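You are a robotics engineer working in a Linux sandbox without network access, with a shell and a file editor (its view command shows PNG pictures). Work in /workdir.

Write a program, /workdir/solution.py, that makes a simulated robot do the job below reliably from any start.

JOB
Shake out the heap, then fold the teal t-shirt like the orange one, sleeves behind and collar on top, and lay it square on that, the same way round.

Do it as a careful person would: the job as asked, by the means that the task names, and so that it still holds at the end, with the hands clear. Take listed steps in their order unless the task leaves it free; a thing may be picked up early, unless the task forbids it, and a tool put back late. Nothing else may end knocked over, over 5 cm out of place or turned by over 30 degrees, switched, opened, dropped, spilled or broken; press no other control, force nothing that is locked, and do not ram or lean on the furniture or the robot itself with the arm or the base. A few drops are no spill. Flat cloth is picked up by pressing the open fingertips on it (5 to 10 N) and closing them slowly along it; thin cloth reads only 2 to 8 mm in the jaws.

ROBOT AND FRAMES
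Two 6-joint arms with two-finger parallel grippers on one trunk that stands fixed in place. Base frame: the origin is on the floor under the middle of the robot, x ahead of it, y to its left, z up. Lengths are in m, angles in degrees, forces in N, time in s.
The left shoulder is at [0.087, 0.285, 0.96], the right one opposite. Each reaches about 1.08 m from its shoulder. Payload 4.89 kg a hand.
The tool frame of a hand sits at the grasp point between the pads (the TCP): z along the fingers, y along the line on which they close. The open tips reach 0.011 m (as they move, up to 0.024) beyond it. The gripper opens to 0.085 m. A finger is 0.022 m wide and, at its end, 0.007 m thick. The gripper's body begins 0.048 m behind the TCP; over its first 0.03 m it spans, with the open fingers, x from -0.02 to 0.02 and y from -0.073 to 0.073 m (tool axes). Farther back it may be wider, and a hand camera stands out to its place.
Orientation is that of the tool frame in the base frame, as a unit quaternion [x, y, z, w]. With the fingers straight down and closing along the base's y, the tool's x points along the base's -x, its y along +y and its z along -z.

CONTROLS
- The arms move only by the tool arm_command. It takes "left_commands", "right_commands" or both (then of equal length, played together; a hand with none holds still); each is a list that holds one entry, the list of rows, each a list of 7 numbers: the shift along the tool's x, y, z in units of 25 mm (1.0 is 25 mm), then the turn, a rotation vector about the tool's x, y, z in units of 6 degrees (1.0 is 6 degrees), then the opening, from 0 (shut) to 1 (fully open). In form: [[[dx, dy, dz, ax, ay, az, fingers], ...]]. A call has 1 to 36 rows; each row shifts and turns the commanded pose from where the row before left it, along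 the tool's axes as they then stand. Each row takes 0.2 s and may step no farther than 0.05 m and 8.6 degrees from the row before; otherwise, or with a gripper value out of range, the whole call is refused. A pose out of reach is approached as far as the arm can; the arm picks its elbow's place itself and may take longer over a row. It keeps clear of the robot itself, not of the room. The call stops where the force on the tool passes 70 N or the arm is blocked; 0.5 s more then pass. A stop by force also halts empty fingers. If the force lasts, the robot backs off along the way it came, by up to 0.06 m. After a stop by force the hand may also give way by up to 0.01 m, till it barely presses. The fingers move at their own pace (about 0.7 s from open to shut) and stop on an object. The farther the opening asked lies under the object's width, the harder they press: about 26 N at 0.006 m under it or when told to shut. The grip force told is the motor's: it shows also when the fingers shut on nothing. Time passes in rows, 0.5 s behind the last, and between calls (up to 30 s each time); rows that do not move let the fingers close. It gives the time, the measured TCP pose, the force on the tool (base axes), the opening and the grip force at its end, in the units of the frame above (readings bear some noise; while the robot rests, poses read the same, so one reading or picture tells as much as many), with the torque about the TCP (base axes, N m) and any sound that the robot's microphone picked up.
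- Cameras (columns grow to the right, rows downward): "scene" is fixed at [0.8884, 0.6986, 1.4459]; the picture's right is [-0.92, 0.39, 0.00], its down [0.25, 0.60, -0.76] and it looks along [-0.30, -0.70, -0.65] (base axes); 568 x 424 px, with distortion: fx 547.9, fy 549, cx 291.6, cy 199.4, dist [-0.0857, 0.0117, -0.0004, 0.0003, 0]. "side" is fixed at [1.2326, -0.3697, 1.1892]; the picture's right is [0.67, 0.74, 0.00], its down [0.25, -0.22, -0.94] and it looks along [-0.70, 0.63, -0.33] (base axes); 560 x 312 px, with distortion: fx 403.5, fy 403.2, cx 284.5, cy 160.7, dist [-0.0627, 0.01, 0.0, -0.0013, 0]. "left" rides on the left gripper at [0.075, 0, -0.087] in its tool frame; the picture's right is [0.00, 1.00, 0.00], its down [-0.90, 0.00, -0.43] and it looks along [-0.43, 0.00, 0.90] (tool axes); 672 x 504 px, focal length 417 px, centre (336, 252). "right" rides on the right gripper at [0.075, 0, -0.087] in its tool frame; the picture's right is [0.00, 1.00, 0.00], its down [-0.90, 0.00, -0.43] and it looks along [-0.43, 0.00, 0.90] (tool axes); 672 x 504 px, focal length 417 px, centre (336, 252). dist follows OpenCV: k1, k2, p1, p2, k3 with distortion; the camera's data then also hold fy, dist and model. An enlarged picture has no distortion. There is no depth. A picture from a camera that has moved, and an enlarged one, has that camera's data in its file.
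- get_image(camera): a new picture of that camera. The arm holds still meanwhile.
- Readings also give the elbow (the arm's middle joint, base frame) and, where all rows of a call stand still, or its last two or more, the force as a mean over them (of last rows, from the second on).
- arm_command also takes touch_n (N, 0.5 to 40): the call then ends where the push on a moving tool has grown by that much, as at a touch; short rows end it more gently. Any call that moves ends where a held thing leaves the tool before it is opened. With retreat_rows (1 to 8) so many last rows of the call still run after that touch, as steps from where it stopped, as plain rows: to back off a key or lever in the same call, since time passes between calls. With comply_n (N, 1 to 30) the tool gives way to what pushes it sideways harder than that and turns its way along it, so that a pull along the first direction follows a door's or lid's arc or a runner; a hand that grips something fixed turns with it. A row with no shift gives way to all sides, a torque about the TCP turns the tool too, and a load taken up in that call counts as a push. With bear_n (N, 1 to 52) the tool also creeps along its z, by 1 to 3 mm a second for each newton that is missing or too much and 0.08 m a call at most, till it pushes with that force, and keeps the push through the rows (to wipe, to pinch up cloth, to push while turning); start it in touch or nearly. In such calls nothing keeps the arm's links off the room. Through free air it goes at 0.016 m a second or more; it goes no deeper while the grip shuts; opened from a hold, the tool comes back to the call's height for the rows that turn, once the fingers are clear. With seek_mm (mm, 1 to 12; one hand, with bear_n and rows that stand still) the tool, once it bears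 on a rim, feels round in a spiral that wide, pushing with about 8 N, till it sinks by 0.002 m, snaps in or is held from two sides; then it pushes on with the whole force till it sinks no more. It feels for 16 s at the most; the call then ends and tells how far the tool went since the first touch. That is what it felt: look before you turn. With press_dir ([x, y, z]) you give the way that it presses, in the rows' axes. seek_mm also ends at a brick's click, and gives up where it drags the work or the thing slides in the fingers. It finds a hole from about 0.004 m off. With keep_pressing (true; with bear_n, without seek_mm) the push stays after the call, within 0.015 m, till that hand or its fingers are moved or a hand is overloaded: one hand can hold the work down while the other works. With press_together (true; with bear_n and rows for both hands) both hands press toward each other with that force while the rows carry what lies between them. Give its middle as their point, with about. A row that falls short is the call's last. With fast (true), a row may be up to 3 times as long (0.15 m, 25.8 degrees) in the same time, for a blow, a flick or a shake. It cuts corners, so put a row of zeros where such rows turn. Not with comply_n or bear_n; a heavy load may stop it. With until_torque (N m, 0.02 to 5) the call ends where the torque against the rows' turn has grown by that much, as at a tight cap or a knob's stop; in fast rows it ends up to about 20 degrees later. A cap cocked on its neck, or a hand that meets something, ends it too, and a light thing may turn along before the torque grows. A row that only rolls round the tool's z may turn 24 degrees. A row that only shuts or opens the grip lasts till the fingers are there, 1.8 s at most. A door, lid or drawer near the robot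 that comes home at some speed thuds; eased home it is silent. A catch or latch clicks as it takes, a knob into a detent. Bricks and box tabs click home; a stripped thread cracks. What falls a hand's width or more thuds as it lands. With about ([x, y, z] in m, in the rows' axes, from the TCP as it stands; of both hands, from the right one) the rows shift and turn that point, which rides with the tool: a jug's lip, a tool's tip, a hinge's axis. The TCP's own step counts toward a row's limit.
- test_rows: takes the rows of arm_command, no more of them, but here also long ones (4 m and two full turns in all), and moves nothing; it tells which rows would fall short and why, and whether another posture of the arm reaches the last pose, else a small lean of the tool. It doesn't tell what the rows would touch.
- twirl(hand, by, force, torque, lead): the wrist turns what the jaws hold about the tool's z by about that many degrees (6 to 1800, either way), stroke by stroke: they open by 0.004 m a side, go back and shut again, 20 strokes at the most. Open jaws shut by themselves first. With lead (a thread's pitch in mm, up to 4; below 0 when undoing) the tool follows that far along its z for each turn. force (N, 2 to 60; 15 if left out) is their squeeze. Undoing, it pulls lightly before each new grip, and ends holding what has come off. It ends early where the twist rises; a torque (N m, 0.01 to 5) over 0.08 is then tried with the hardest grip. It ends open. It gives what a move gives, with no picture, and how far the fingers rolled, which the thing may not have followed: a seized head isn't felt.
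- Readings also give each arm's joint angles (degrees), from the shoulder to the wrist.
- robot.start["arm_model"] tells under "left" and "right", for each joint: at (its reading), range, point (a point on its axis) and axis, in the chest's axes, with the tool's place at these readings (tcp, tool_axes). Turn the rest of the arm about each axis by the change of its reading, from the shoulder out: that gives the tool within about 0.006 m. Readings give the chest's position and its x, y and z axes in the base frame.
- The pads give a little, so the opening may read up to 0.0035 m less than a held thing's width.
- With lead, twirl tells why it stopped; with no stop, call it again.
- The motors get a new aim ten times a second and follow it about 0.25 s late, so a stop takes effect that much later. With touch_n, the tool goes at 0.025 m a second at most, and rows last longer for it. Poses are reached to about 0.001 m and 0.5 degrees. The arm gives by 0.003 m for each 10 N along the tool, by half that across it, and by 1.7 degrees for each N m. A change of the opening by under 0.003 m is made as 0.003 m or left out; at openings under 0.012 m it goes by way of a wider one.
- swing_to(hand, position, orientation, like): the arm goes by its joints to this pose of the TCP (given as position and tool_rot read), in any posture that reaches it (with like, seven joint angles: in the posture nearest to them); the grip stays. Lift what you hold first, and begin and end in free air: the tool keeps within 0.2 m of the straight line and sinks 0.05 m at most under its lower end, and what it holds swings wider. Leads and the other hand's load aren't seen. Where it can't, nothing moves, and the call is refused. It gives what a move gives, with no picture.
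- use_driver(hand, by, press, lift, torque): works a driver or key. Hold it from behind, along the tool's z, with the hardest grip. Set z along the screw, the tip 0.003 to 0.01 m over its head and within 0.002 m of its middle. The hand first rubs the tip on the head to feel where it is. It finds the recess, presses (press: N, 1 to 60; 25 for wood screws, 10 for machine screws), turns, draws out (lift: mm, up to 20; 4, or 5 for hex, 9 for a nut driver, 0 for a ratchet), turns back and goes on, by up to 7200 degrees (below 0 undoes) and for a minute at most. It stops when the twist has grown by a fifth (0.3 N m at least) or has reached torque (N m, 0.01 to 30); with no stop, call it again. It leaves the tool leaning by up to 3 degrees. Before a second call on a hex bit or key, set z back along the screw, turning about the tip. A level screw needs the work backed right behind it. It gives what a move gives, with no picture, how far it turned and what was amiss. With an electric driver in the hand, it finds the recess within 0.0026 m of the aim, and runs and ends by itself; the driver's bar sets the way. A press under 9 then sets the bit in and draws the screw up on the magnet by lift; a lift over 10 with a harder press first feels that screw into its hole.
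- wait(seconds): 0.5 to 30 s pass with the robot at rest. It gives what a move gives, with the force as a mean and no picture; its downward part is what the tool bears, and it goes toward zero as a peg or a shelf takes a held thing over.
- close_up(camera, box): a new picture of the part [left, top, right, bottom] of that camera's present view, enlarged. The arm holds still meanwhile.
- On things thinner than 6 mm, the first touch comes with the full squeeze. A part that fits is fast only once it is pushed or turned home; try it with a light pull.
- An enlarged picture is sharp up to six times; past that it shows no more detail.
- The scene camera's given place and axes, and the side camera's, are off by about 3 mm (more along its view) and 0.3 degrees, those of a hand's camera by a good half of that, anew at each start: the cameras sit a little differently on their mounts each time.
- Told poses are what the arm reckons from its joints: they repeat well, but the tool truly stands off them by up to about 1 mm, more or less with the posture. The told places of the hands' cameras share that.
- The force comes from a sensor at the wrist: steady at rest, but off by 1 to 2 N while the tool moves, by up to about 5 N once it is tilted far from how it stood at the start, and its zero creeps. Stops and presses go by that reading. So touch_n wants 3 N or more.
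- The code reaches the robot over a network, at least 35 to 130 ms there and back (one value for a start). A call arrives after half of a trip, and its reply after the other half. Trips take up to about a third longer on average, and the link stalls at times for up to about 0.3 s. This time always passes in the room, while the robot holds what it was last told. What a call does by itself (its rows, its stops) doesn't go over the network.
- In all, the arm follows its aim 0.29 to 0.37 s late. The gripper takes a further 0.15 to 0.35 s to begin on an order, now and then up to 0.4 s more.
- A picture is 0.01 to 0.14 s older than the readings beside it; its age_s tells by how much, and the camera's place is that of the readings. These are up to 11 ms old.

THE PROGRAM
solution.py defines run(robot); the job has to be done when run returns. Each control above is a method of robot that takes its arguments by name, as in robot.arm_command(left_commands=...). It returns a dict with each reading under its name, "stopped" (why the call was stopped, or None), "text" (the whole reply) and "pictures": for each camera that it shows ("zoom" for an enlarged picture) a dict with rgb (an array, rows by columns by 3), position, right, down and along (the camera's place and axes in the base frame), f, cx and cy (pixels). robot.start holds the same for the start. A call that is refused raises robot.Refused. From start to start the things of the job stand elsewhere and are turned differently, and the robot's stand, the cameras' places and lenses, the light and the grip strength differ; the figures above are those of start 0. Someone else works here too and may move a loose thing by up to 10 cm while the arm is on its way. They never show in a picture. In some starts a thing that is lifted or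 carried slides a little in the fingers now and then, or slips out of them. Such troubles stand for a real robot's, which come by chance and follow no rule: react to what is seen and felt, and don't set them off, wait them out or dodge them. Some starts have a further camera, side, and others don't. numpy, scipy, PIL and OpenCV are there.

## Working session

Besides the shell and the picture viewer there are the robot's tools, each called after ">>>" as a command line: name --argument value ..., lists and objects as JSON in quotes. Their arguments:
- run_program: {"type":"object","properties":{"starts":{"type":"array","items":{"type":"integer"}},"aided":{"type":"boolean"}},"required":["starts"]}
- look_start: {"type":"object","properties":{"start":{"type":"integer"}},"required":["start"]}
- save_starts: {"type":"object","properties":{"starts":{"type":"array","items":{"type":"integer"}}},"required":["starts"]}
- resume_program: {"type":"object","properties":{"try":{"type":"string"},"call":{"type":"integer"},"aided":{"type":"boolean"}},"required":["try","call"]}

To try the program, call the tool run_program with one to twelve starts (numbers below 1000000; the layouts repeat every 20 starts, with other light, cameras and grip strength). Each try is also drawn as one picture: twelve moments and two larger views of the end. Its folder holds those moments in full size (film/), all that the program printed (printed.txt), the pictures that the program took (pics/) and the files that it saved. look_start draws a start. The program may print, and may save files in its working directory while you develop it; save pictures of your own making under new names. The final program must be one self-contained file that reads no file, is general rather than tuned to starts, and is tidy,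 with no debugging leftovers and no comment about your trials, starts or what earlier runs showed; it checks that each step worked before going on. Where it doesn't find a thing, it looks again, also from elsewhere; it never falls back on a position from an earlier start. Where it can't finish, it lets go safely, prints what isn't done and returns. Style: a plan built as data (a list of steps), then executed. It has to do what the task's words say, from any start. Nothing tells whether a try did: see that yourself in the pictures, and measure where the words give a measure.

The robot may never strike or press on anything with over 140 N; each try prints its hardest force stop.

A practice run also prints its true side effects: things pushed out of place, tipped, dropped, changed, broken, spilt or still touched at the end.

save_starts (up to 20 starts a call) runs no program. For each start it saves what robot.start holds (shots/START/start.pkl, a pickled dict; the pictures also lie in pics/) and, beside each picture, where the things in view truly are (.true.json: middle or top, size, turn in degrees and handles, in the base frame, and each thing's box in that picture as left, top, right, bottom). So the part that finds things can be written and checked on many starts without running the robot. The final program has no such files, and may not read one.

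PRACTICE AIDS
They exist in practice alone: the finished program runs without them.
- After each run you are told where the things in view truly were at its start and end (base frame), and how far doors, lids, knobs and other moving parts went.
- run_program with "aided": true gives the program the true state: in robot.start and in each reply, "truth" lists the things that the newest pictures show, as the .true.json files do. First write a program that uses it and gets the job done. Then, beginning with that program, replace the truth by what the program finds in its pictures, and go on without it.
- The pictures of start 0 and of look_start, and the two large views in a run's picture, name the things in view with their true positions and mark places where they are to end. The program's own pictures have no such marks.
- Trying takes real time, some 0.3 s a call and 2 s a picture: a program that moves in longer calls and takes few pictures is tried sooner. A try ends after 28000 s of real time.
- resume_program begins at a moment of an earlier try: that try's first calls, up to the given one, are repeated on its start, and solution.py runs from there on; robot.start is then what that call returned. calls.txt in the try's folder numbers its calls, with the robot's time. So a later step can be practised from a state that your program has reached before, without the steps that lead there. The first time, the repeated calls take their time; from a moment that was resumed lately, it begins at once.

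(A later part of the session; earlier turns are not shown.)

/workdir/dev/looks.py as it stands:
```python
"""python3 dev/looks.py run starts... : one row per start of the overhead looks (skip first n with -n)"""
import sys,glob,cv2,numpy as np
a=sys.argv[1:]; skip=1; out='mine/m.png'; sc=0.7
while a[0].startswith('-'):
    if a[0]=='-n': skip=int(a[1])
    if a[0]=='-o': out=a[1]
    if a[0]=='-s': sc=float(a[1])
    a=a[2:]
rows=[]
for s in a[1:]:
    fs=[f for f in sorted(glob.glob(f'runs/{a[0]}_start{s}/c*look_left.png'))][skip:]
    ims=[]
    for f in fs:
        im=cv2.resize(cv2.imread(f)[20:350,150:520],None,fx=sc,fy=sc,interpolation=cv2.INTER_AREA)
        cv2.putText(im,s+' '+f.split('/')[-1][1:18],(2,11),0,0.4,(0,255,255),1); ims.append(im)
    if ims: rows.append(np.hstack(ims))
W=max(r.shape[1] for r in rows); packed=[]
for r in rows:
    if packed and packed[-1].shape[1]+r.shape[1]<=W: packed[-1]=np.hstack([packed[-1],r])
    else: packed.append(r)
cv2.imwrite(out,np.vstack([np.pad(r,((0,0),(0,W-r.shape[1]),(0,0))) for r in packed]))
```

View /workdir/mine/m2.png

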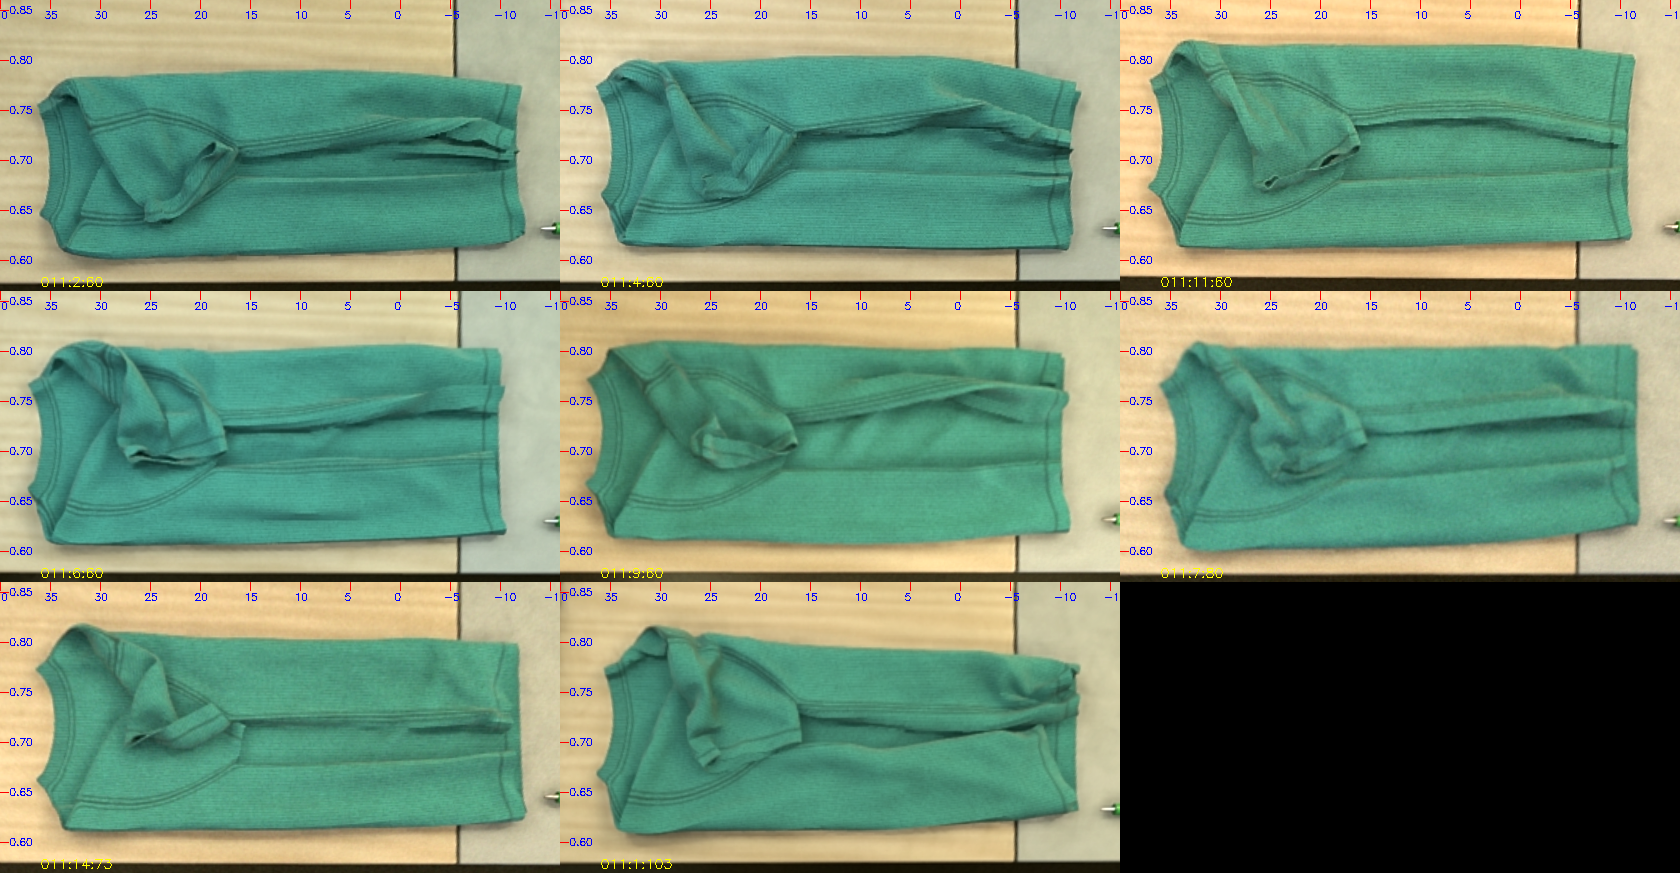

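View /workdir/mine/m.png

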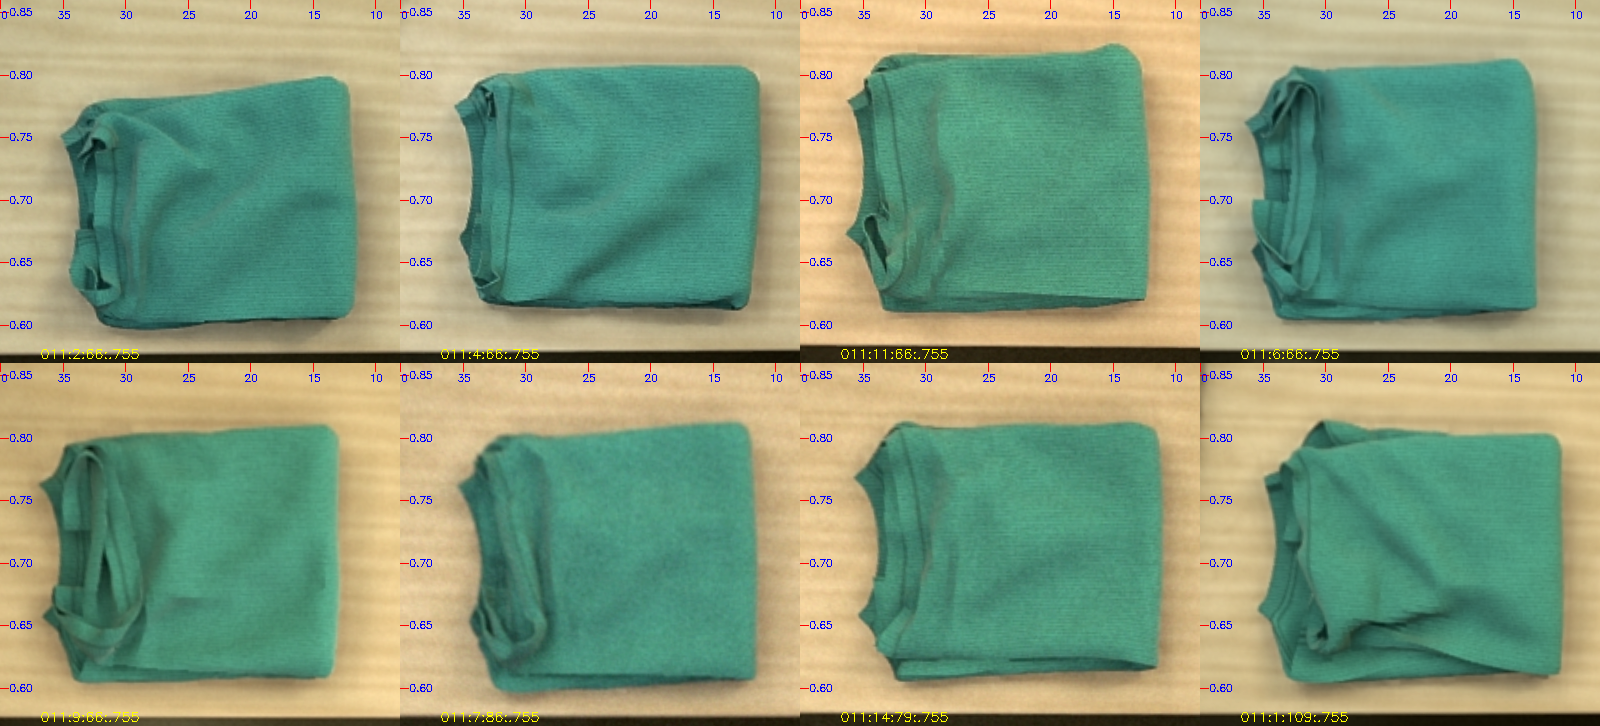

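```bash
cd /workdir; python3 dev/looks.py -s 0.5 -n 2 010 2 19 5 7 11 13 0 1 6; grep -n "def fold_far_side" -A75 dev/job_v3.py | head -120
```

```text
287:    def fold_far_side(self):
288-        """Holds the far fold line, so that the sleeve drops behind, and lays the shirt away from the robot."""
289-        lie, corner = self.flat_side()
290-        hem = self.view.along_edge(corner, lie.direction((HEM_FOLD - HEM[0], 0))) - lie.direction((0, 0.015))
291-        shoulder = self.shoulder_spot(lie, SHOULDER_FOLD)
292-        self.pinch_side(lie, shoulder, hem)
293-        line, top = self.lift_line(SHOULDER_FOLD, HEM_FOLD, np.linalg.norm(hem - shoulder) - 0.005)
294-        extra = SHOULDER_FOLD - HEM_FOLD
295-        if VAR['path'] == 'V':
296-            path = [(1.02, top - 0.01, 90), (0.93, HEM_FOLD + HEM[0] + 0.04, 90), (0.66, 0.06, 135), (0.615, 0.036, 170)]
297-            self.carry([line.at(x, height, 40, extra * unit(slant)) for x, height, slant in path])
298-            self.let_go(*HANDS); self.look(); return
299-        path = [(0.50, top, 90), (0.50, 0.36, 90), (0.80, 0.065, 45), (0.835, 0.036, 10)]
300-        self.carry([line.at(x, height, -20, extra * unit(slant)) for x, height, slant in path])
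301-        self.arms.picture('scene')
302-        self.let_go(*HANDS, brush=(0.04, 0))
303-        self.lie = Lie(np.array([0.855 + extra - SHOULDER_FOLD, self.collar_y]), -90, FAR)
304-        self.look()
305-
306-    def refit(self):
307-        """Brings the lie up to date from the collar and the far fold; returns that fold's u at both ends."""
308-        lie = Lie(self.collar_top(self.lie), self.lie.turn, FAR)
309-        top, low = (self.view.extent(lie, 0, v)[1] for v in (0.07, 0.42))
310-        lie.turn += np.degrees((low - top + 0.85 * (SHOULDER_FOLD - HEM_FOLD)) / 0.35)
311-        self.lie = lie
312-        note('    lie', lie.origin.round(3), round(lie.turn, 1), [self.view.extent(lie, 0, v).round(3).tolist() for v in (0.07, 0.15, 0.25, 0.35, 0.43)],
313-             [self.view.extent(lie, 1, u).round(3).tolist() for u in (-0.08, 0, 0.08)])
314-        return lie
315-
316-    def fold_near_side(self):
317-        """Lifts the near fold line till the sleeve hangs free, and lays the shirt back over it."""
318-        lie = self.refit()
319-        shoulder = lie.place((-SHOULDER_FOLD, self.view.extent(lie, 1, -SHOULDER_FOLD)[0] + 0.025))
320-        hem = lie.place((-HEM_FOLD, self.view.extent(lie, 1, -HEM_FOLD)[1] - 0.017))
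321-        self.pinch_side(lie, shoulder, hem)
322-        starts = {h: self.arms.now(h) for h in HANDS}
323-
324-        def lifted(across, height, lean):
325-            return {h: pose(p[:2] + lie.direction((across, -SIDE[h] * VAR['taut'])), TABLE_Z + height, lean=(lean, 0))
326-                    for h, p in starts.items()}
327-        top = VAR['tuck']
328-        self.carry([lifted(0.03, 0.07, 0), lifted(top - 0.02, top, 0), lifted(top - 0.02, top + 0.001, 0)], 0.035)
329-        self.arms.picture('scene')
330-        self.carry([lifted(0.045, 0.065, 35), lifted(0.008, 0.036, 40)], 0.035)
331-        self.let_go(*HANDS)
332-        self.look()
333-
334-    def fold_in_half(self):
335-        """Lifts the strip by its middle, so that the hem drops behind, and lays it down collar away."""
336-        lie = self.refit()
337-        near, far = self.view.extent(lie, 0, HALF_FOLD)
338-        inset = VAR['inset']
339-        ahead = lie.turn + 90
340-        self.pinch({'left': pose(lie.place((near + inset, HALF_FOLD)), yaw=wrap(ahead), lean=35 * unit(ahead), gap=VAR['gap']),
341-                    'right': pose(lie.place((far - inset, HALF_FOLD)), yaw=wrap(ahead) + 180, gap=VAR['gap'])}, TABLE_Z + 0.008)
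342-        starts = {h: self.arms.now(h) for h in HANDS}
343-        span = np.linalg.norm(starts['left'][:2] - starts['right'][:2]) + 0.006
344-        line = Line(0.12 + span / 2, span, 15)
345-        middle = (starts['left'][:2] + starts['right'][:2]) / 2
346-
347-        def turned(part):
348-            way = unit(ahead + 180 - part * (ahead + 90))
349-            end = line.at(0.87, 0.29, 30)
350-            centre = middle + part * ([0.87, 0.12] - middle)
351-            holds = {h: starts[h] + part * (end[h] - starts[h]) for h in HANDS}
352-            return {h: pose(centre + SIDE[h] * way * span / 2, TABLE_Z + 0.29, p[3], p[4:6]) for h, p in holds.items()}
353-        self.carry([turned(0)], 0.03)
354-        self.arms.picture('scene')
355-        self.carry([turned(part) for part in (0.25, 0.5, 0.75, 1)], 0.04)
356-        self.arms.picture('scene')
357-        self.carry([line.at(0.86, 0.245, 30), line.at(0.665, 0.07, 45), line.at(0.63, 0.042, 50)], 0.035)
358-        self.let_go(*HANDS)
359-        self.look(z=TABLE_Z + 0.015)
360-
361-    def fold_over(self, targets, heights, leans):
362-        paths = {}
```

View /workdir/mine/m.png

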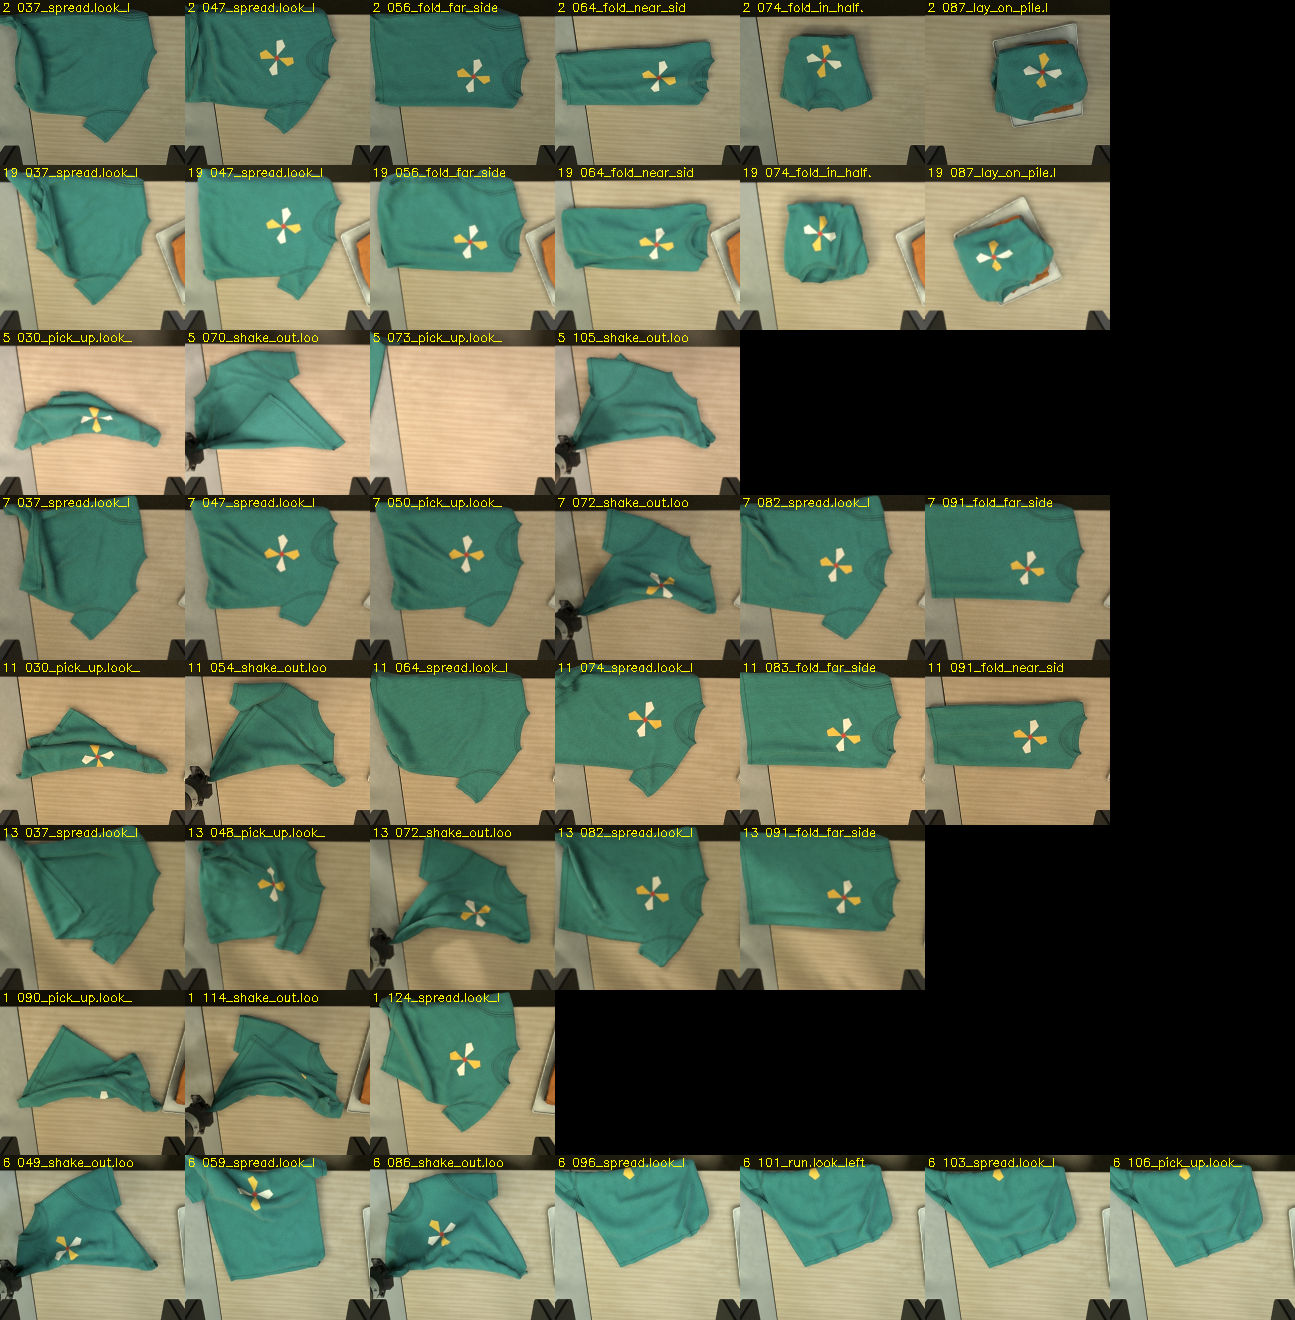

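```bash
cd /workdir; python3 - <<'E'
import cv2,glob,numpy as np
rows=[]
for s in (2,4,7,13,19,5,14):
    fs=sorted(glob.glob(f'runs/011_start{s}/c*.png'))
    ii=[k for k,f in enumerate(fs) if 'shake_and_lay_scene' in f][:2]
    sel=[fs[ii[0]-1]]
    for i in ii: sel+=[fs[i],fs[i+1]]
    ims=[]
    for f in sel:
        im=cv2.imread(f)
        if 'left' in f: im=im[0:360,110:590]
        im=cv2.resize(im,(380,284),interpolation=cv2.INTER_AREA); cv2.putText(im,f'{s} '+f.split('/')[-1][:4],(2,12),0,.45,(0,255,255),1); ims.append(im)
    rows.append(np.hstack(ims))
cv2.imwrite('mine/m.png',np.vstack(rows))
E
sed -n 1,75p runs/011_start19/log.txt | cut -c1-190
```

```text
19 {'flip': 'side', 'v': 0.036, 'gap': 0.05, 'brush': 1, 'cuff': 0.018, 'arc': 0.85, 'hem_in': 0.02, 'rise': 0.1}
1 1.4/2 see_pile.look | L 655,560,1315 o85.3 F-1,0,0 | R 550,-200,1000 o85.3 F0,0,0 
2 see_pile.look PIC left [[[0.718, 0.245, 0.742], [0.794, 0.263, 0.741], [0.816, 0.142, 0.741], [0.738, 0.313, 0.744]], [0.89, 0.187, 0.741], 0.868, 0.17]
3 3.1/5 pick_up.look | L 653,160,1315 o85.3 F1,0,0 | R 550,-200,1000 o85.3 F-1,0,0 
4 pick_up.look PIC left [[[0.718, 0.245, 0.742], [0.794, 0.263, 0.741], [0.816, 0.142, 0.741], [0.738, 0.313, 0.744]], [0.89, 0.187, 0.741], 0.868, 0.17]
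    fit None none area 0.03 print 2
5 6.2/9 open_heap.pick_up | L 605,321,1160 o85.3 F-1,0,3 | R 763,210,928 o85.3 F-1,0,0 
6 11.0/91 open_heap.pick_up | L 605,321,1160 o85.3 F-1,-1,3 | R 788,236,820 o7.6 F0,0,0 
7 14.0/148 open_heap.hang_from | L 604,320,1160 o85.3 F-2,0,2 | R 761,50,1480 o7.2 F-2,1,-1 
8 open_heap.take_lowest PIC left [[[0.788, 0.081, 1.287], [0.789, 0.117, 1.38], [0.858, 0.109, 1.304], [0.74, 0.126, 1.244]], [0.885, 0.056, 1.355], 1.535, 0.11]
    tip [0.78  0.062 1.28 ]
9 15.5/172 open_heap.take_lowest | L 606,168,1322 o85.3 F-2,0,1 | R 761,51,1480 o7.2 F-3,1,-1 
10 open_heap.take_lowest PIC left [[[0.791, 0.078, 1.286], [0.791, 0.115, 1.379], [0.86, 0.102, 1.304], [0.744, 0.12, 1.242]], [0.885, 0.05, 1.356], 1.535, 0.11]
11 16.9/193 open_heap.take_lowest | L 576,100,1320 o85.3 F-3,0,0 | R 761,51,1480 o7.2 F-2,1,-1 
12 open_heap.take_lowest PIC left [[[0.79, 0.078, 1.286], [0.79, 0.115, 1.378], [0.859, 0.102, 1.304], [0.744, 0.121, 1.242]], [0.885, 0.051, 1.355], 1.535, 0.11]
    tip [0.747 0.113 1.262]
13 21.0/255 open_heap.take_lowest | L 752,111,1262 o4.3 F-3,0,0 | R 761,51,1480 o7.2 F-2,1,-1 
    length 0.227
14 23.6/309 open_heap.hand_over | L 749,217,1360 o4.3 F-3,0,-1 | R 667,-32,1360 o85.0 F-2,1,1 
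15 25.6/335 open_heap.hang_from | L 740,199,1480 o4.3 F-3,0,0 | R 658,-102,1160 o85.0 F-1,2,0 
16 open_heap.take_lowest PIC right [[[0.727, 0.199, 1.163], [0.684, 0.181, 0.992], [0.815, 0.186, 1.039], [0.746, 0.202, 1.452]], [0.743, 0.245, 1.292], 1.506, 0.11]
    tip [0.694 0.212 1.01 ]
17 27.1/353 open_heap.take_lowest | L 740,200,1480 o4.3 F-4,1,-1 | R 623,46,1051 o85.0 F-2,1,0 
18 open_heap.take_lowest PIC right [[[0.727, 0.202, 1.164], [0.694, 0.196, 0.991], [0.812, 0.187, 1.039], [0.746, 0.202, 1.451]], [0.744, 0.249, 1.292], 1.505, 0.12]
19 28.6/372 open_heap.take_lowest | L 740,200,1480 o4.3 F-2,0,-1 | R 574,104,1050 o85.0 F-2,1,0 
20 open_heap.take_lowest PIC right [[[0.733, 0.211, 1.164], [0.705, 0.217, 0.993], [0.813, 0.182, 1.039], [0.746, 0.202, 1.452]], [0.751, 0.251, 1.293], 1.506, 0.11]
    tip [0.713 0.214 1.022]
21 32.3/414 open_heap.take_lowest | L 740,199,1480 o4.3 F-3,1,0 | R 717,216,1021 o2.5 F-2,0,0 
    length 0.459
22 37.2/491 open_heap.carry | L 885,363,790 o4.3 F-2,0,0 | R 884,-83,789 o2.5 F-1,0,-1 
23 39.3/519 open_heap.let_go | L 868,363,874 o49.7 F-2,0,0 | R 884,-83,790 o2.5 F-1,0,-1 
24 41.3/543 see_sleeve.look | L 655,159,1316 o85.0 F0,0,0 | R 885,-83,790 o2.5 F0,1,-1 
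25 see_sleeve.look PIC left [[[0.688, 0.113, 0.755], [0.867, -0.091, 0.763], [0.659, -0.021, 0.747], [0.874, 0.35, 0.763]], [0.731, 0.258, 0.742], 0.826, 0.53]
    fit ([0.723, 0.262], -35, -1) 0.4 area 0.097 print 0
26 44.2/578 pinch.come_down | L 681,46,766 o41.8 F0,0,0 | R 884,-83,790 o2.5 F-1,1,0 
27 48.7/662 shake_out.pinch | L 683,45,766 o2.9 F-2,1,7 | R 884,-83,790 o2.5 F-1,1,0 
28 52.3/744 lift_line.carry | L 822,283,1260 o2.5 F-1,0,0 | R 820,37,1222 o2.5 F0,0,-1 
29 58.1/821 shake_and_lay.lift_line | L 822,282,1260 o2.5 F-1,-2,0 | R 820,-78,1222 o2.5 F-1,2,-1 stopped in row 26 (right hand): the force on the tool changed by as much as was asked; the c
    span 0.243 0.36
30 60.8/878 shake_and_lay.carry | L 860,282,1264 o2.5 F-1,-1,-1 | R 860,-70,1222 o2.5 F-1,1,0 
31 shake_out.shake_and_lay PIC scene [[[0.951, 0.063, 1.003], [0.875, -0.095, 1.21], [0.85, 0.277, 1.197], [0.87, 0.187, 0.791]], [0.862, 0.315, 1.041], 1.253, 0.13]
32 65.8/976 draw_out.carry | L 544,281,785 o2.5 F-1,0,0 | R 586,-72,777 o2.5 F-1,1,-1 
33 68.8/1020 draw_out.let_go | L 518,282,863 o30.2 F-2,1,-1 | R 560,-72,855 o30.2 F-1,-1,-1 
34 71.1/1024 see_sleeve.look | L 655,157,1314 o85.3 F0,0,0 | R 550,-200,1000 o85.0 F-1,0,0 
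35 see_sleeve.look PIC left [[[0.817, 0.06, 0.78], [0.562, -0.066, 0.718], [0.578, 0.254, 0.741], [1.006, 0.186, 0.749]], [0.755, 0.325, 0.742], 0.781, 0.66]
    fit ([0.76, 0.33], -98, 1) 1.7 area 0.116 print 0
    flat 9.0 [0.339 0.082 0.115]
36 74.0/1038 pinch.come_down | L 942,214,766 o42.5 F0,-1,0 | R 806,36,769 o42.8 F-1,-1,8 
37 78.8/1132 pinch_side.pinch | L 942,211,766 o3.2 F0,2,7 | R 806,39,771 o7.2 F-1,-2,7 
38 81.5/1187 lift_line.carry | L 823,281,1262 o2.9 F-1,0,-1 | R 820,58,1204 o6.5 F-1,1,-1 
39 84.0/1225 shake_and_lay.lift_line | L 823,280,1261 o2.9 F-1,-1,-1 | R 821,24,1204 o6.5 F-1,1,0 stopped in row 9 (right hand): the force on the tool changed by as much as was asked; the co
40 84.9/1237 shake_and_lay.lift_line | L 823,280,1261 o2.9 F-1,-2,-1 | R 821,20,1204 o6.5 F0,3,0 
    span 0.224 0.262
41 87.6/1300 shake_and_lay.carry | L 861,283,1265 o2.9 F-1,-1,-1 | R 860,27,1207 o6.5 F-1,2,0 
42 spread.shake_and_lay PIC scene [[[0.863, 0.056, 1.21], [0.875, 0.006, 0.879], [0.838, 0.17, 0.82], [0.895, 0.275, 1.204]], [0.879, 0.313, 1.05], 1.255, 0.12]
43 90.3/1363 draw_out.carry | L 1019,282,1256 o2.9 F-3,0,-1 | R 1015,27,1197 o6.1 F-2,1,0 
44 92.5/1415 draw_out.let_go | L 989,283,1329 o29.5 F-3,0,0 | R 976,17,1246 o29.9 F-2,0,0 
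45 95.2/1420 see_sleeve.look | L 654,159,1313 o85.0 F-1,0,0 | R 551,-200,999 o85.3 F-1,0,0 
46 see_sleeve.look PIC left [[[1.099, 0.14, 0.774], [0.959, -0.009, 0.749], [1.061, 0.113, 0.743], [1.133, 0.248, 0.741]], [1.061, 0.259, 0.748], 0.816, 0.23]
    fit None none area 0.044 print 0
TROUBLE Trouble('no sleeve lies free')
47 96.2/1424 pick_up.look | L 656,160,1316 o85.0 F-1,0,0 | R 551,-200,1000 o85.3 F-1,0,0 
48 pick_up.look PIC left [[[1.099, 0.14, 0.774], [0.959, -0.009, 0.749], [1.061, 0.113, 0.743], [1.133, 0.248, 0.741]], [1.061, 0.259, 0.748], 0.816, 0.23]
    fit None none area 0.044 print 2
49 98.5/1427 open_heap.pick_up | L 602,321,1160 o85.0 F-1,0,2 | R 550,-200,1000 o85.3 F-1,0,0 
50 100.9/1430 pinch.come_down | L 603,320,1160 o85.0 F-2,0,2 | R 858,-1,927 o56.9 F0,-1,0 
51 104.6/1435 pick_up.pinch | L 603,320,1160 o85.0 F-2,0,2 | R 860,-1,903 o0.0 F0,0,0 
52 106.7/1437 check_taken.let_go | L 603,320,1160 o85.0 F-2,0,2 | R 861,-1,992 o29.9 F0,1,0 
TROUBLE Missed('the fingers shut on no cloth')
53 109.0/1441 come_clear.let_go | L 603,320,1160 o85.0 F-1,0,2 | R 855,-3,1080 o60.1 F-1,0,-2 
54 111.9/1444 pick_up.look | L 654,160,1314 o85.0 F0,0,0 | R 551,-200,1001 o85.3 F-1,0,0 
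55 pick_up.look PIC left [[[1.099, 0.14, 0.774], [0.959, -0.009, 0.749], [1.061, 0.113, 0.743], [1.133, 0.248, 0.741]], [1.061, 0.259, 0.748], 0.816, 0.23]
    fit None none area 0.044 print 0
56 114.2/1447 open_heap.pick_up | L 604,322,1161 o85.0 F-2,0,2 | R 551,-200,1001 o85.3 F0,0,0 
57 116.7/1451 pinch.come_down | L 603,321,1161 o85.0 F-1,0,2 | R 856,0,925 o57.2 F-1,0,0 
```

View /workdir/mine/m.png

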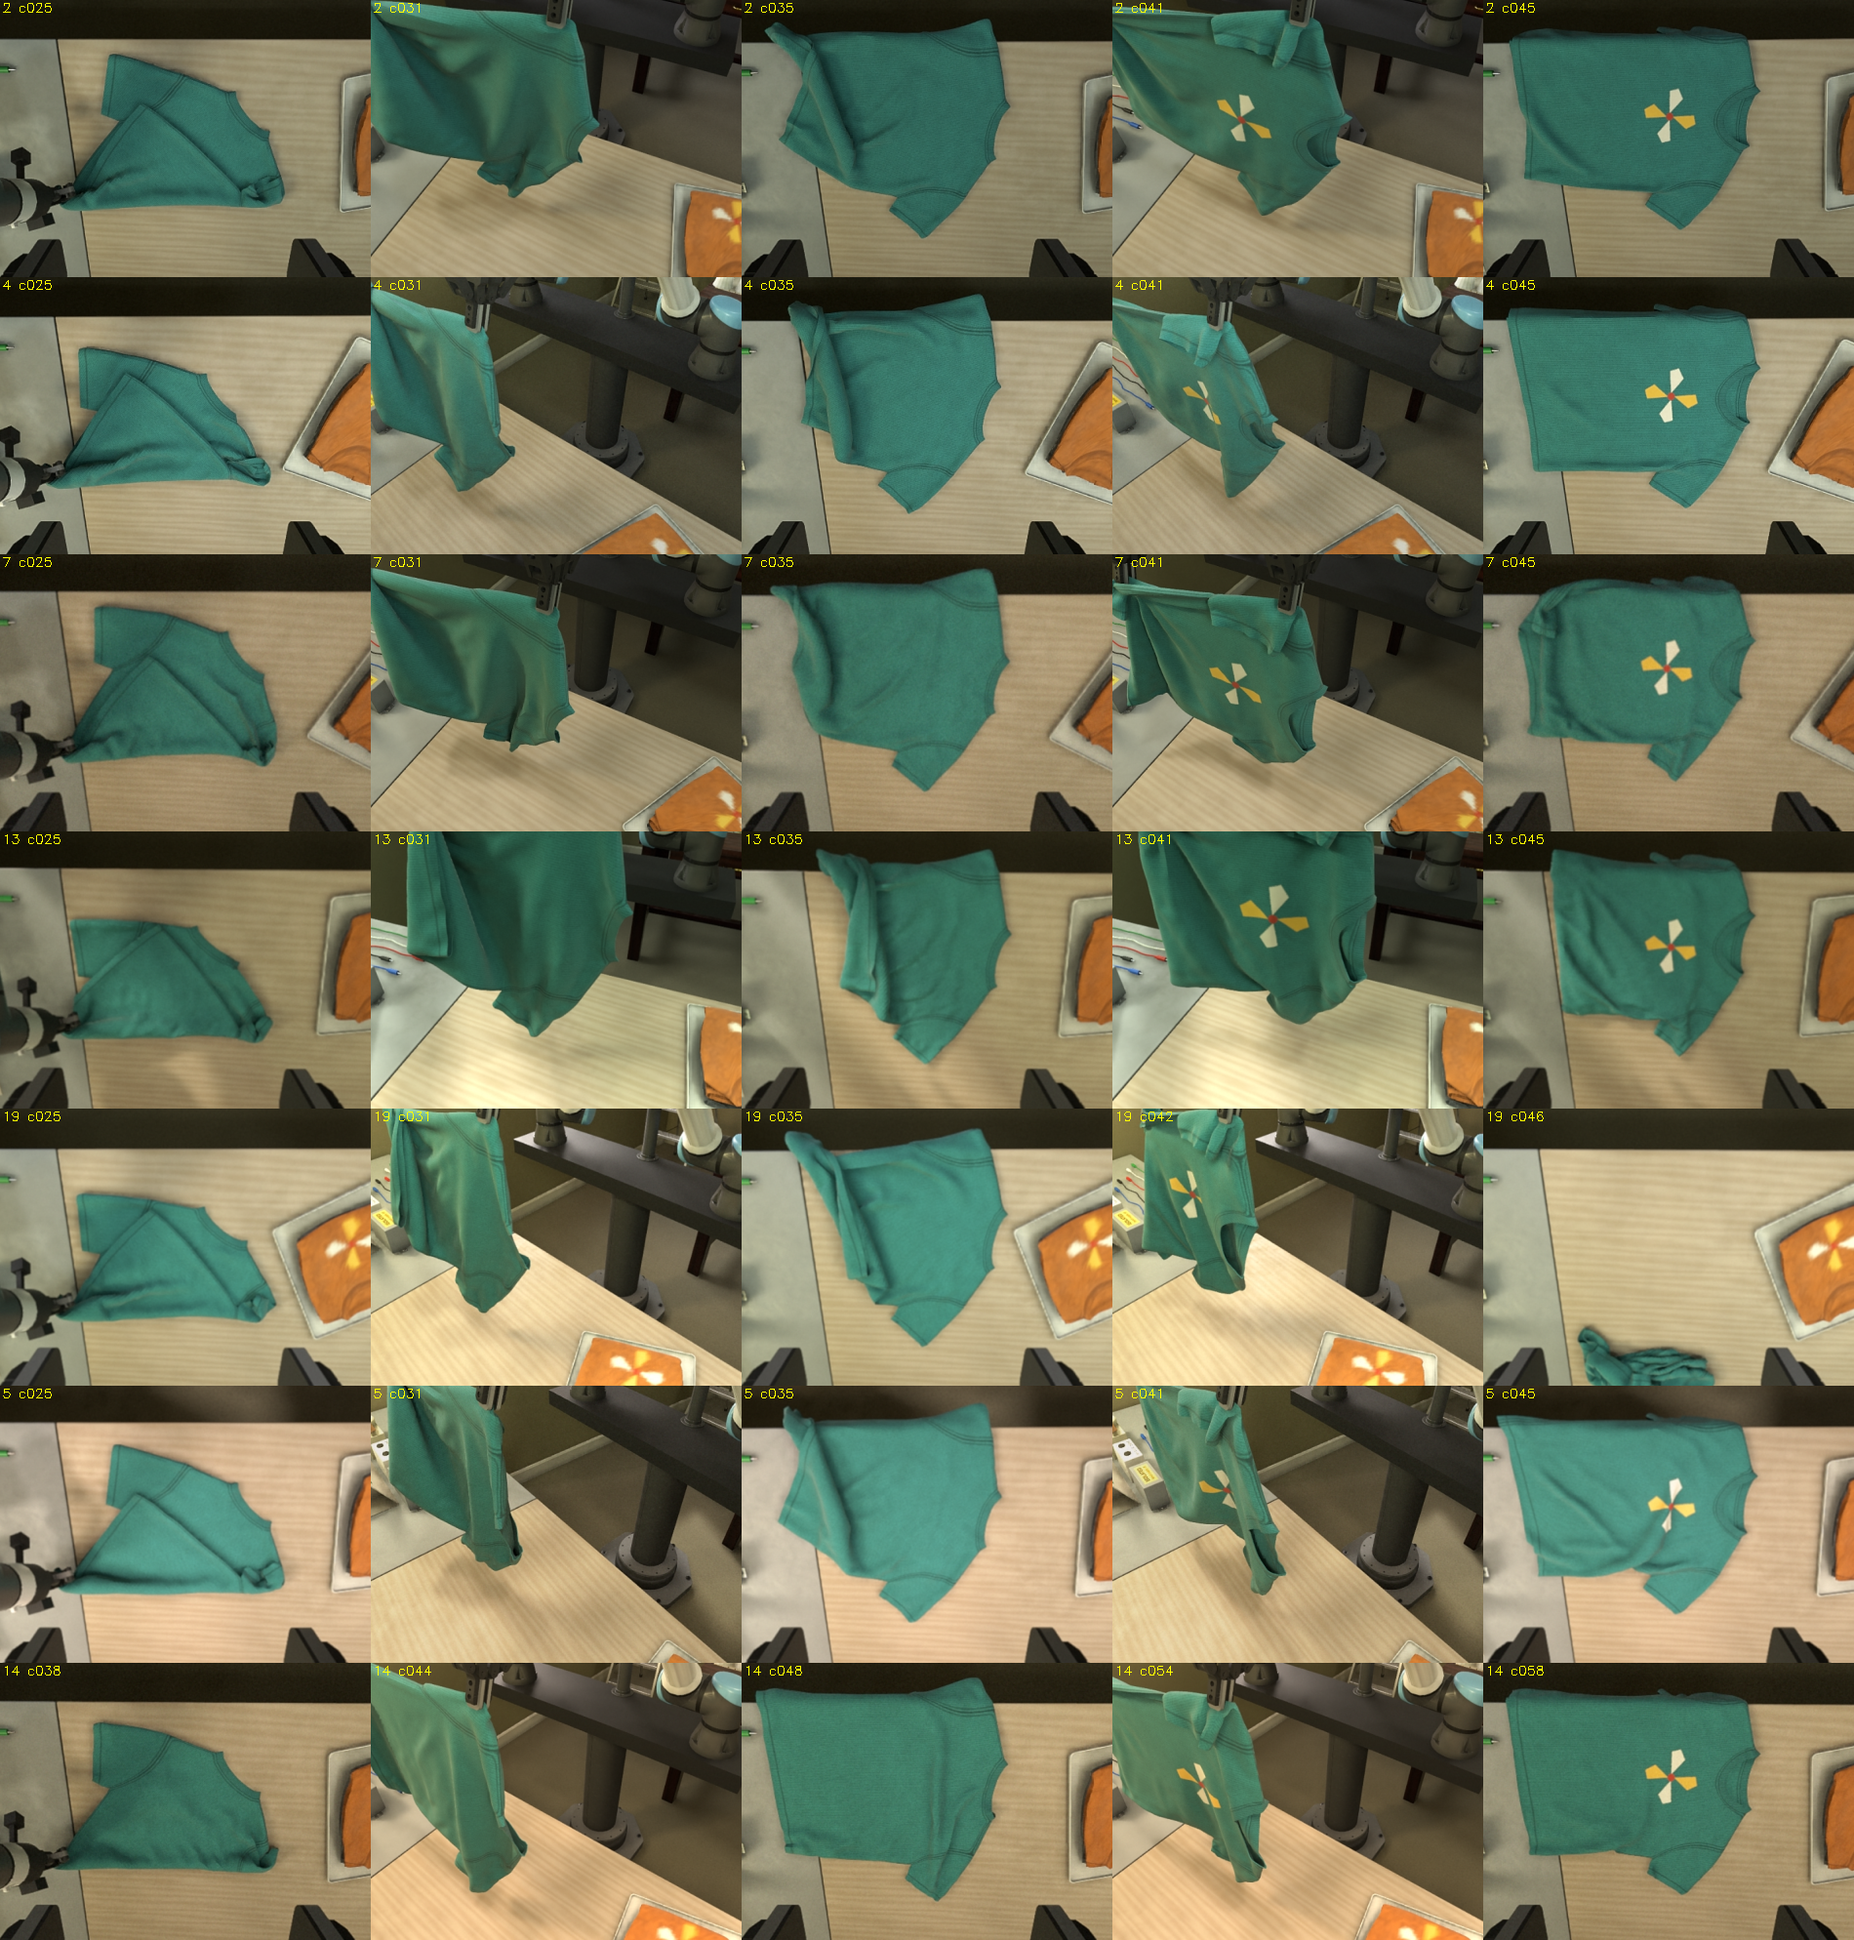

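```bash
cd /workdir; python3 - <<'E'
import cv2,glob,numpy as np
fs=sorted(glob.glob(f'runs/011_start0/c*.png'))
tk=[f for f in fs if 'take_lowest' in f]
sel=sorted(tk[2::3]+[f for f in fs if 'see_sleeve' in f])
ims=[]
for f in sel:
    im=cv2.imread(f)
    if 'see_sleeve' in f: im=im[40:340,140:540]
    im=cv2.resize(im,(380,284),interpolation=cv2.INTER_AREA); cv2.putText(im,f.split('/')[-1][:4]+f[-9:],(2,12),0,.45,(0,255,255),1); ims.append(im)
while len(ims)%5: ims.append(ims[0]*0)
cv2.imwrite('mine/m.png',np.vstack([np.hstack(ims[i:i+5]) for i in range(0,len(ims),5)]))
E
grep -E 'length|see_sleeve.look PIC|take_lowest \| .* o[0-9]\.[0-9].* o[0-9]\.[0-9]' runs/011_start0/log.txt | cut -c1-190;  grep -B2 'tip' runs/011_start0/log.txt | grep PIC | awk 'NR%2==0' | cut -c1-170
```

```text
13 19.8/266 open_heap.take_lowest | L 809,74,1286 o3.6 F0,2,-1 | R 763,50,1480 o8.4 F0,3,2 
    length 0.2
    length 0.495
25 see_sleeve.look PIC left [[[0.855, -0.078, 0.742], [0.881, -0.066, 0.761], [0.743, 0.195, 0.741], [0.718, 0.243, 0.749]], [0.904, 0.378, 0.763], 0.825, 0.36]
34 51.8/663 open_heap.take_lowest | L 726,101,1044 o5.2 F0,2,0 | R 762,48,1479 o2.4 F0,3,2 
    length 0.439
42 64.9/901 open_heap.take_lowest | L 741,200,1480 o4.1 F1,1,-2 | R 749,155,1058 o4.1 F0,3,2 
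    length 0.425
50 77.6/1122 open_heap.take_lowest | L 727,92,1075 o4.3 F1,1,-1 | R 760,50,1480 o4.1 F0,3,2 
    length 0.408
58 89.6/1412 open_heap.take_lowest | L 740,201,1480 o4.3 F1,1,-1 | R 731,157,1058 o4.3 F-1,3,3 
    length 0.425
62 see_sleeve.look PIC left [[[0.827, -0.029, 0.742], [0.903, -0.043, 0.78], [0.757, 0.248, 0.744], [0.774, 0.308, 0.747]], [0.875, 0.36, 0.755], 0.841, 0.37]
71 113.7/1746 open_heap.take_lowest | L 768,124,1067 o4.1 F0,2,-1 | R 764,49,1479 o4.3 F0,3,2 
    length 0.417
79 127.9/1934 open_heap.take_lowest | L 740,200,1481 o4.1 F1,1,-2 | R 732,157,1070 o2.8 F0,3,3 
    length 0.413
87 140.2/2072 open_heap.take_lowest | L 753,72,1062 o5.2 F0,2,0 | R 760,50,1480 o2.8 F0,3,2 
    length 0.417
95 152.7/2235 open_heap.take_lowest | L 739,199,1480 o4.8 F1,1,-2 | R 689,163,1081 o3.2 F0,3,3 
    length 0.404
99 see_sleeve.look PIC left [[[0.78, -0.011, 0.748], [0.899, -0.046, 0.804], [0.759, 0.232, 0.755], [0.923, 0.292, 0.805]], [0.891, 0.361, 0.766], 0.839, 0.38]
    length 0.448
112 see_sleeve.look PIC left [[[0.768, 0.014, 0.742], [0.904, -0.055, 0.789], [0.737, 0.259, 0.744], [0.91, 0.261, 0.802]], [0.884, 0.376, 0.768], 0.818, 0.43]
125 214.1/2846 open_heap.take_lowest | L 741,197,1477 o3.2 F1,1,-1 | R 805,217,1013 o4.3 F-1,3,3 
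    length 0.468
129 see_sleeve.look PIC left [[[0.915, 0.373, 0.763], [0.803, 0.265, 0.742], [0.958, -0.099, 0.747], [0.693, 0.089, 0.749]], [0.895, -0.073, 0.791], 0.84, 0.44]
142 245.5/3183 open_heap.take_lowest | L 741,198,1476 o3.2 F1,1,-1 | R 787,230,976 o2.4 F-1,2,3 
    length 0.503
12 open_heap.take_lowest PIC left [[[0.871, 0.115, 1.332], [0.831, 0.042, 1.392], [0.82, 0.121, 1.291], [0.889, 0.061, 1.272]], [0.787, 0.125, 1.286], 1.521, 0.11]
20 open_heap.take_lowest PIC right [[[0.774, 0.171, 1.01], [0.73, 0.201, 1.004], [0.793, 0.209, 1.231], [0.808, 0.212, 1.256]], [0.767, 0.192, 1.485], 1.496, 0.09]
33 open_heap.take_lowest PIC left [[[0.809, 0.136, 1.372], [0.797, 0.089, 1.444], [0.787, 0.133, 1.131], [0.783, 0.02, 1.086]], [0.724, 0.11, 1.026], 1.502, 0.12]
41 open_heap.take_lowest PIC right [[[0.786, 0.172, 1.073], [0.744, 0.164, 1.08], [0.811, 0.216, 1.321], [0.802, 0.221, 1.306]], [0.755, 0.199, 1.456], 1.51, 0.08]
49 open_heap.take_lowest PIC left [[[0.82, 0.079, 1.421], [0.767, 0.07, 1.494], [0.811, 0.096, 1.149], [0.72, 0.02, 1.135]], [0.718, 0.099, 1.053], 1.517, 0.1]
57 open_heap.take_lowest PIC right [[[0.769, 0.212, 1.086], [0.699, 0.198, 1.083], [0.796, 0.226, 1.313], [0.676, 0.158, 1.359]], [0.75, 0.189, 1.46], 1.511, 0.09]
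70 open_heap.take_lowest PIC left [[[0.809, 0.056, 1.409], [0.779, 0.072, 1.49], [0.83, 0.034, 1.144], [0.759, 0.026, 1.112]], [0.761, 0.131, 1.044], 1.507, 0.11]
78 open_heap.take_lowest PIC right [[[0.734, 0.212, 1.103], [0.666, 0.148, 1.103], [0.783, 0.179, 1.3], [0.692, 0.203, 1.377]], [0.759, 0.19, 1.457], 1.513, 0.09]
86 open_heap.take_lowest PIC left [[[0.743, 0.06, 1.4], [0.727, 0.061, 1.498], [0.759, 0.033, 1.125], [0.662, 0.07, 1.125]], [0.731, 0.067, 1.04], 1.509, 0.11]
94 open_heap.take_lowest PIC right [[[0.699, 0.168, 1.145], [0.674, 0.139, 1.116], [0.764, 0.189, 1.316], [0.668, 0.188, 1.501]], [0.737, 0.194, 1.456], 1.528, 0.1]
107 open_heap.take_lowest PIC left [[[0.787, 0.042, 1.351], [0.764, 0.068, 1.499], [0.756, 0.074, 1.117], [0.768, 0.13, 1.078]], [0.831, 0.064, 1.031], 1.507, 0.12]
124 open_heap.take_lowest PIC right [[[0.767, 0.198, 1.496], [0.797, 0.16, 1.322], [0.77, 0.096, 1.021], [0.721, 0.262, 1.111]], [0.763, 0.208, 1.017], 1.498, 0.1]
141 open_heap.take_lowest PIC right [[[0.753, 0.129, 1.078], [0.804, 0.231, 0.942], [0.772, 0.158, 1.038], [0.767, 0.17, 1.431]], [0.765, 0.116, 1.309], 1.496, 0.13]
```

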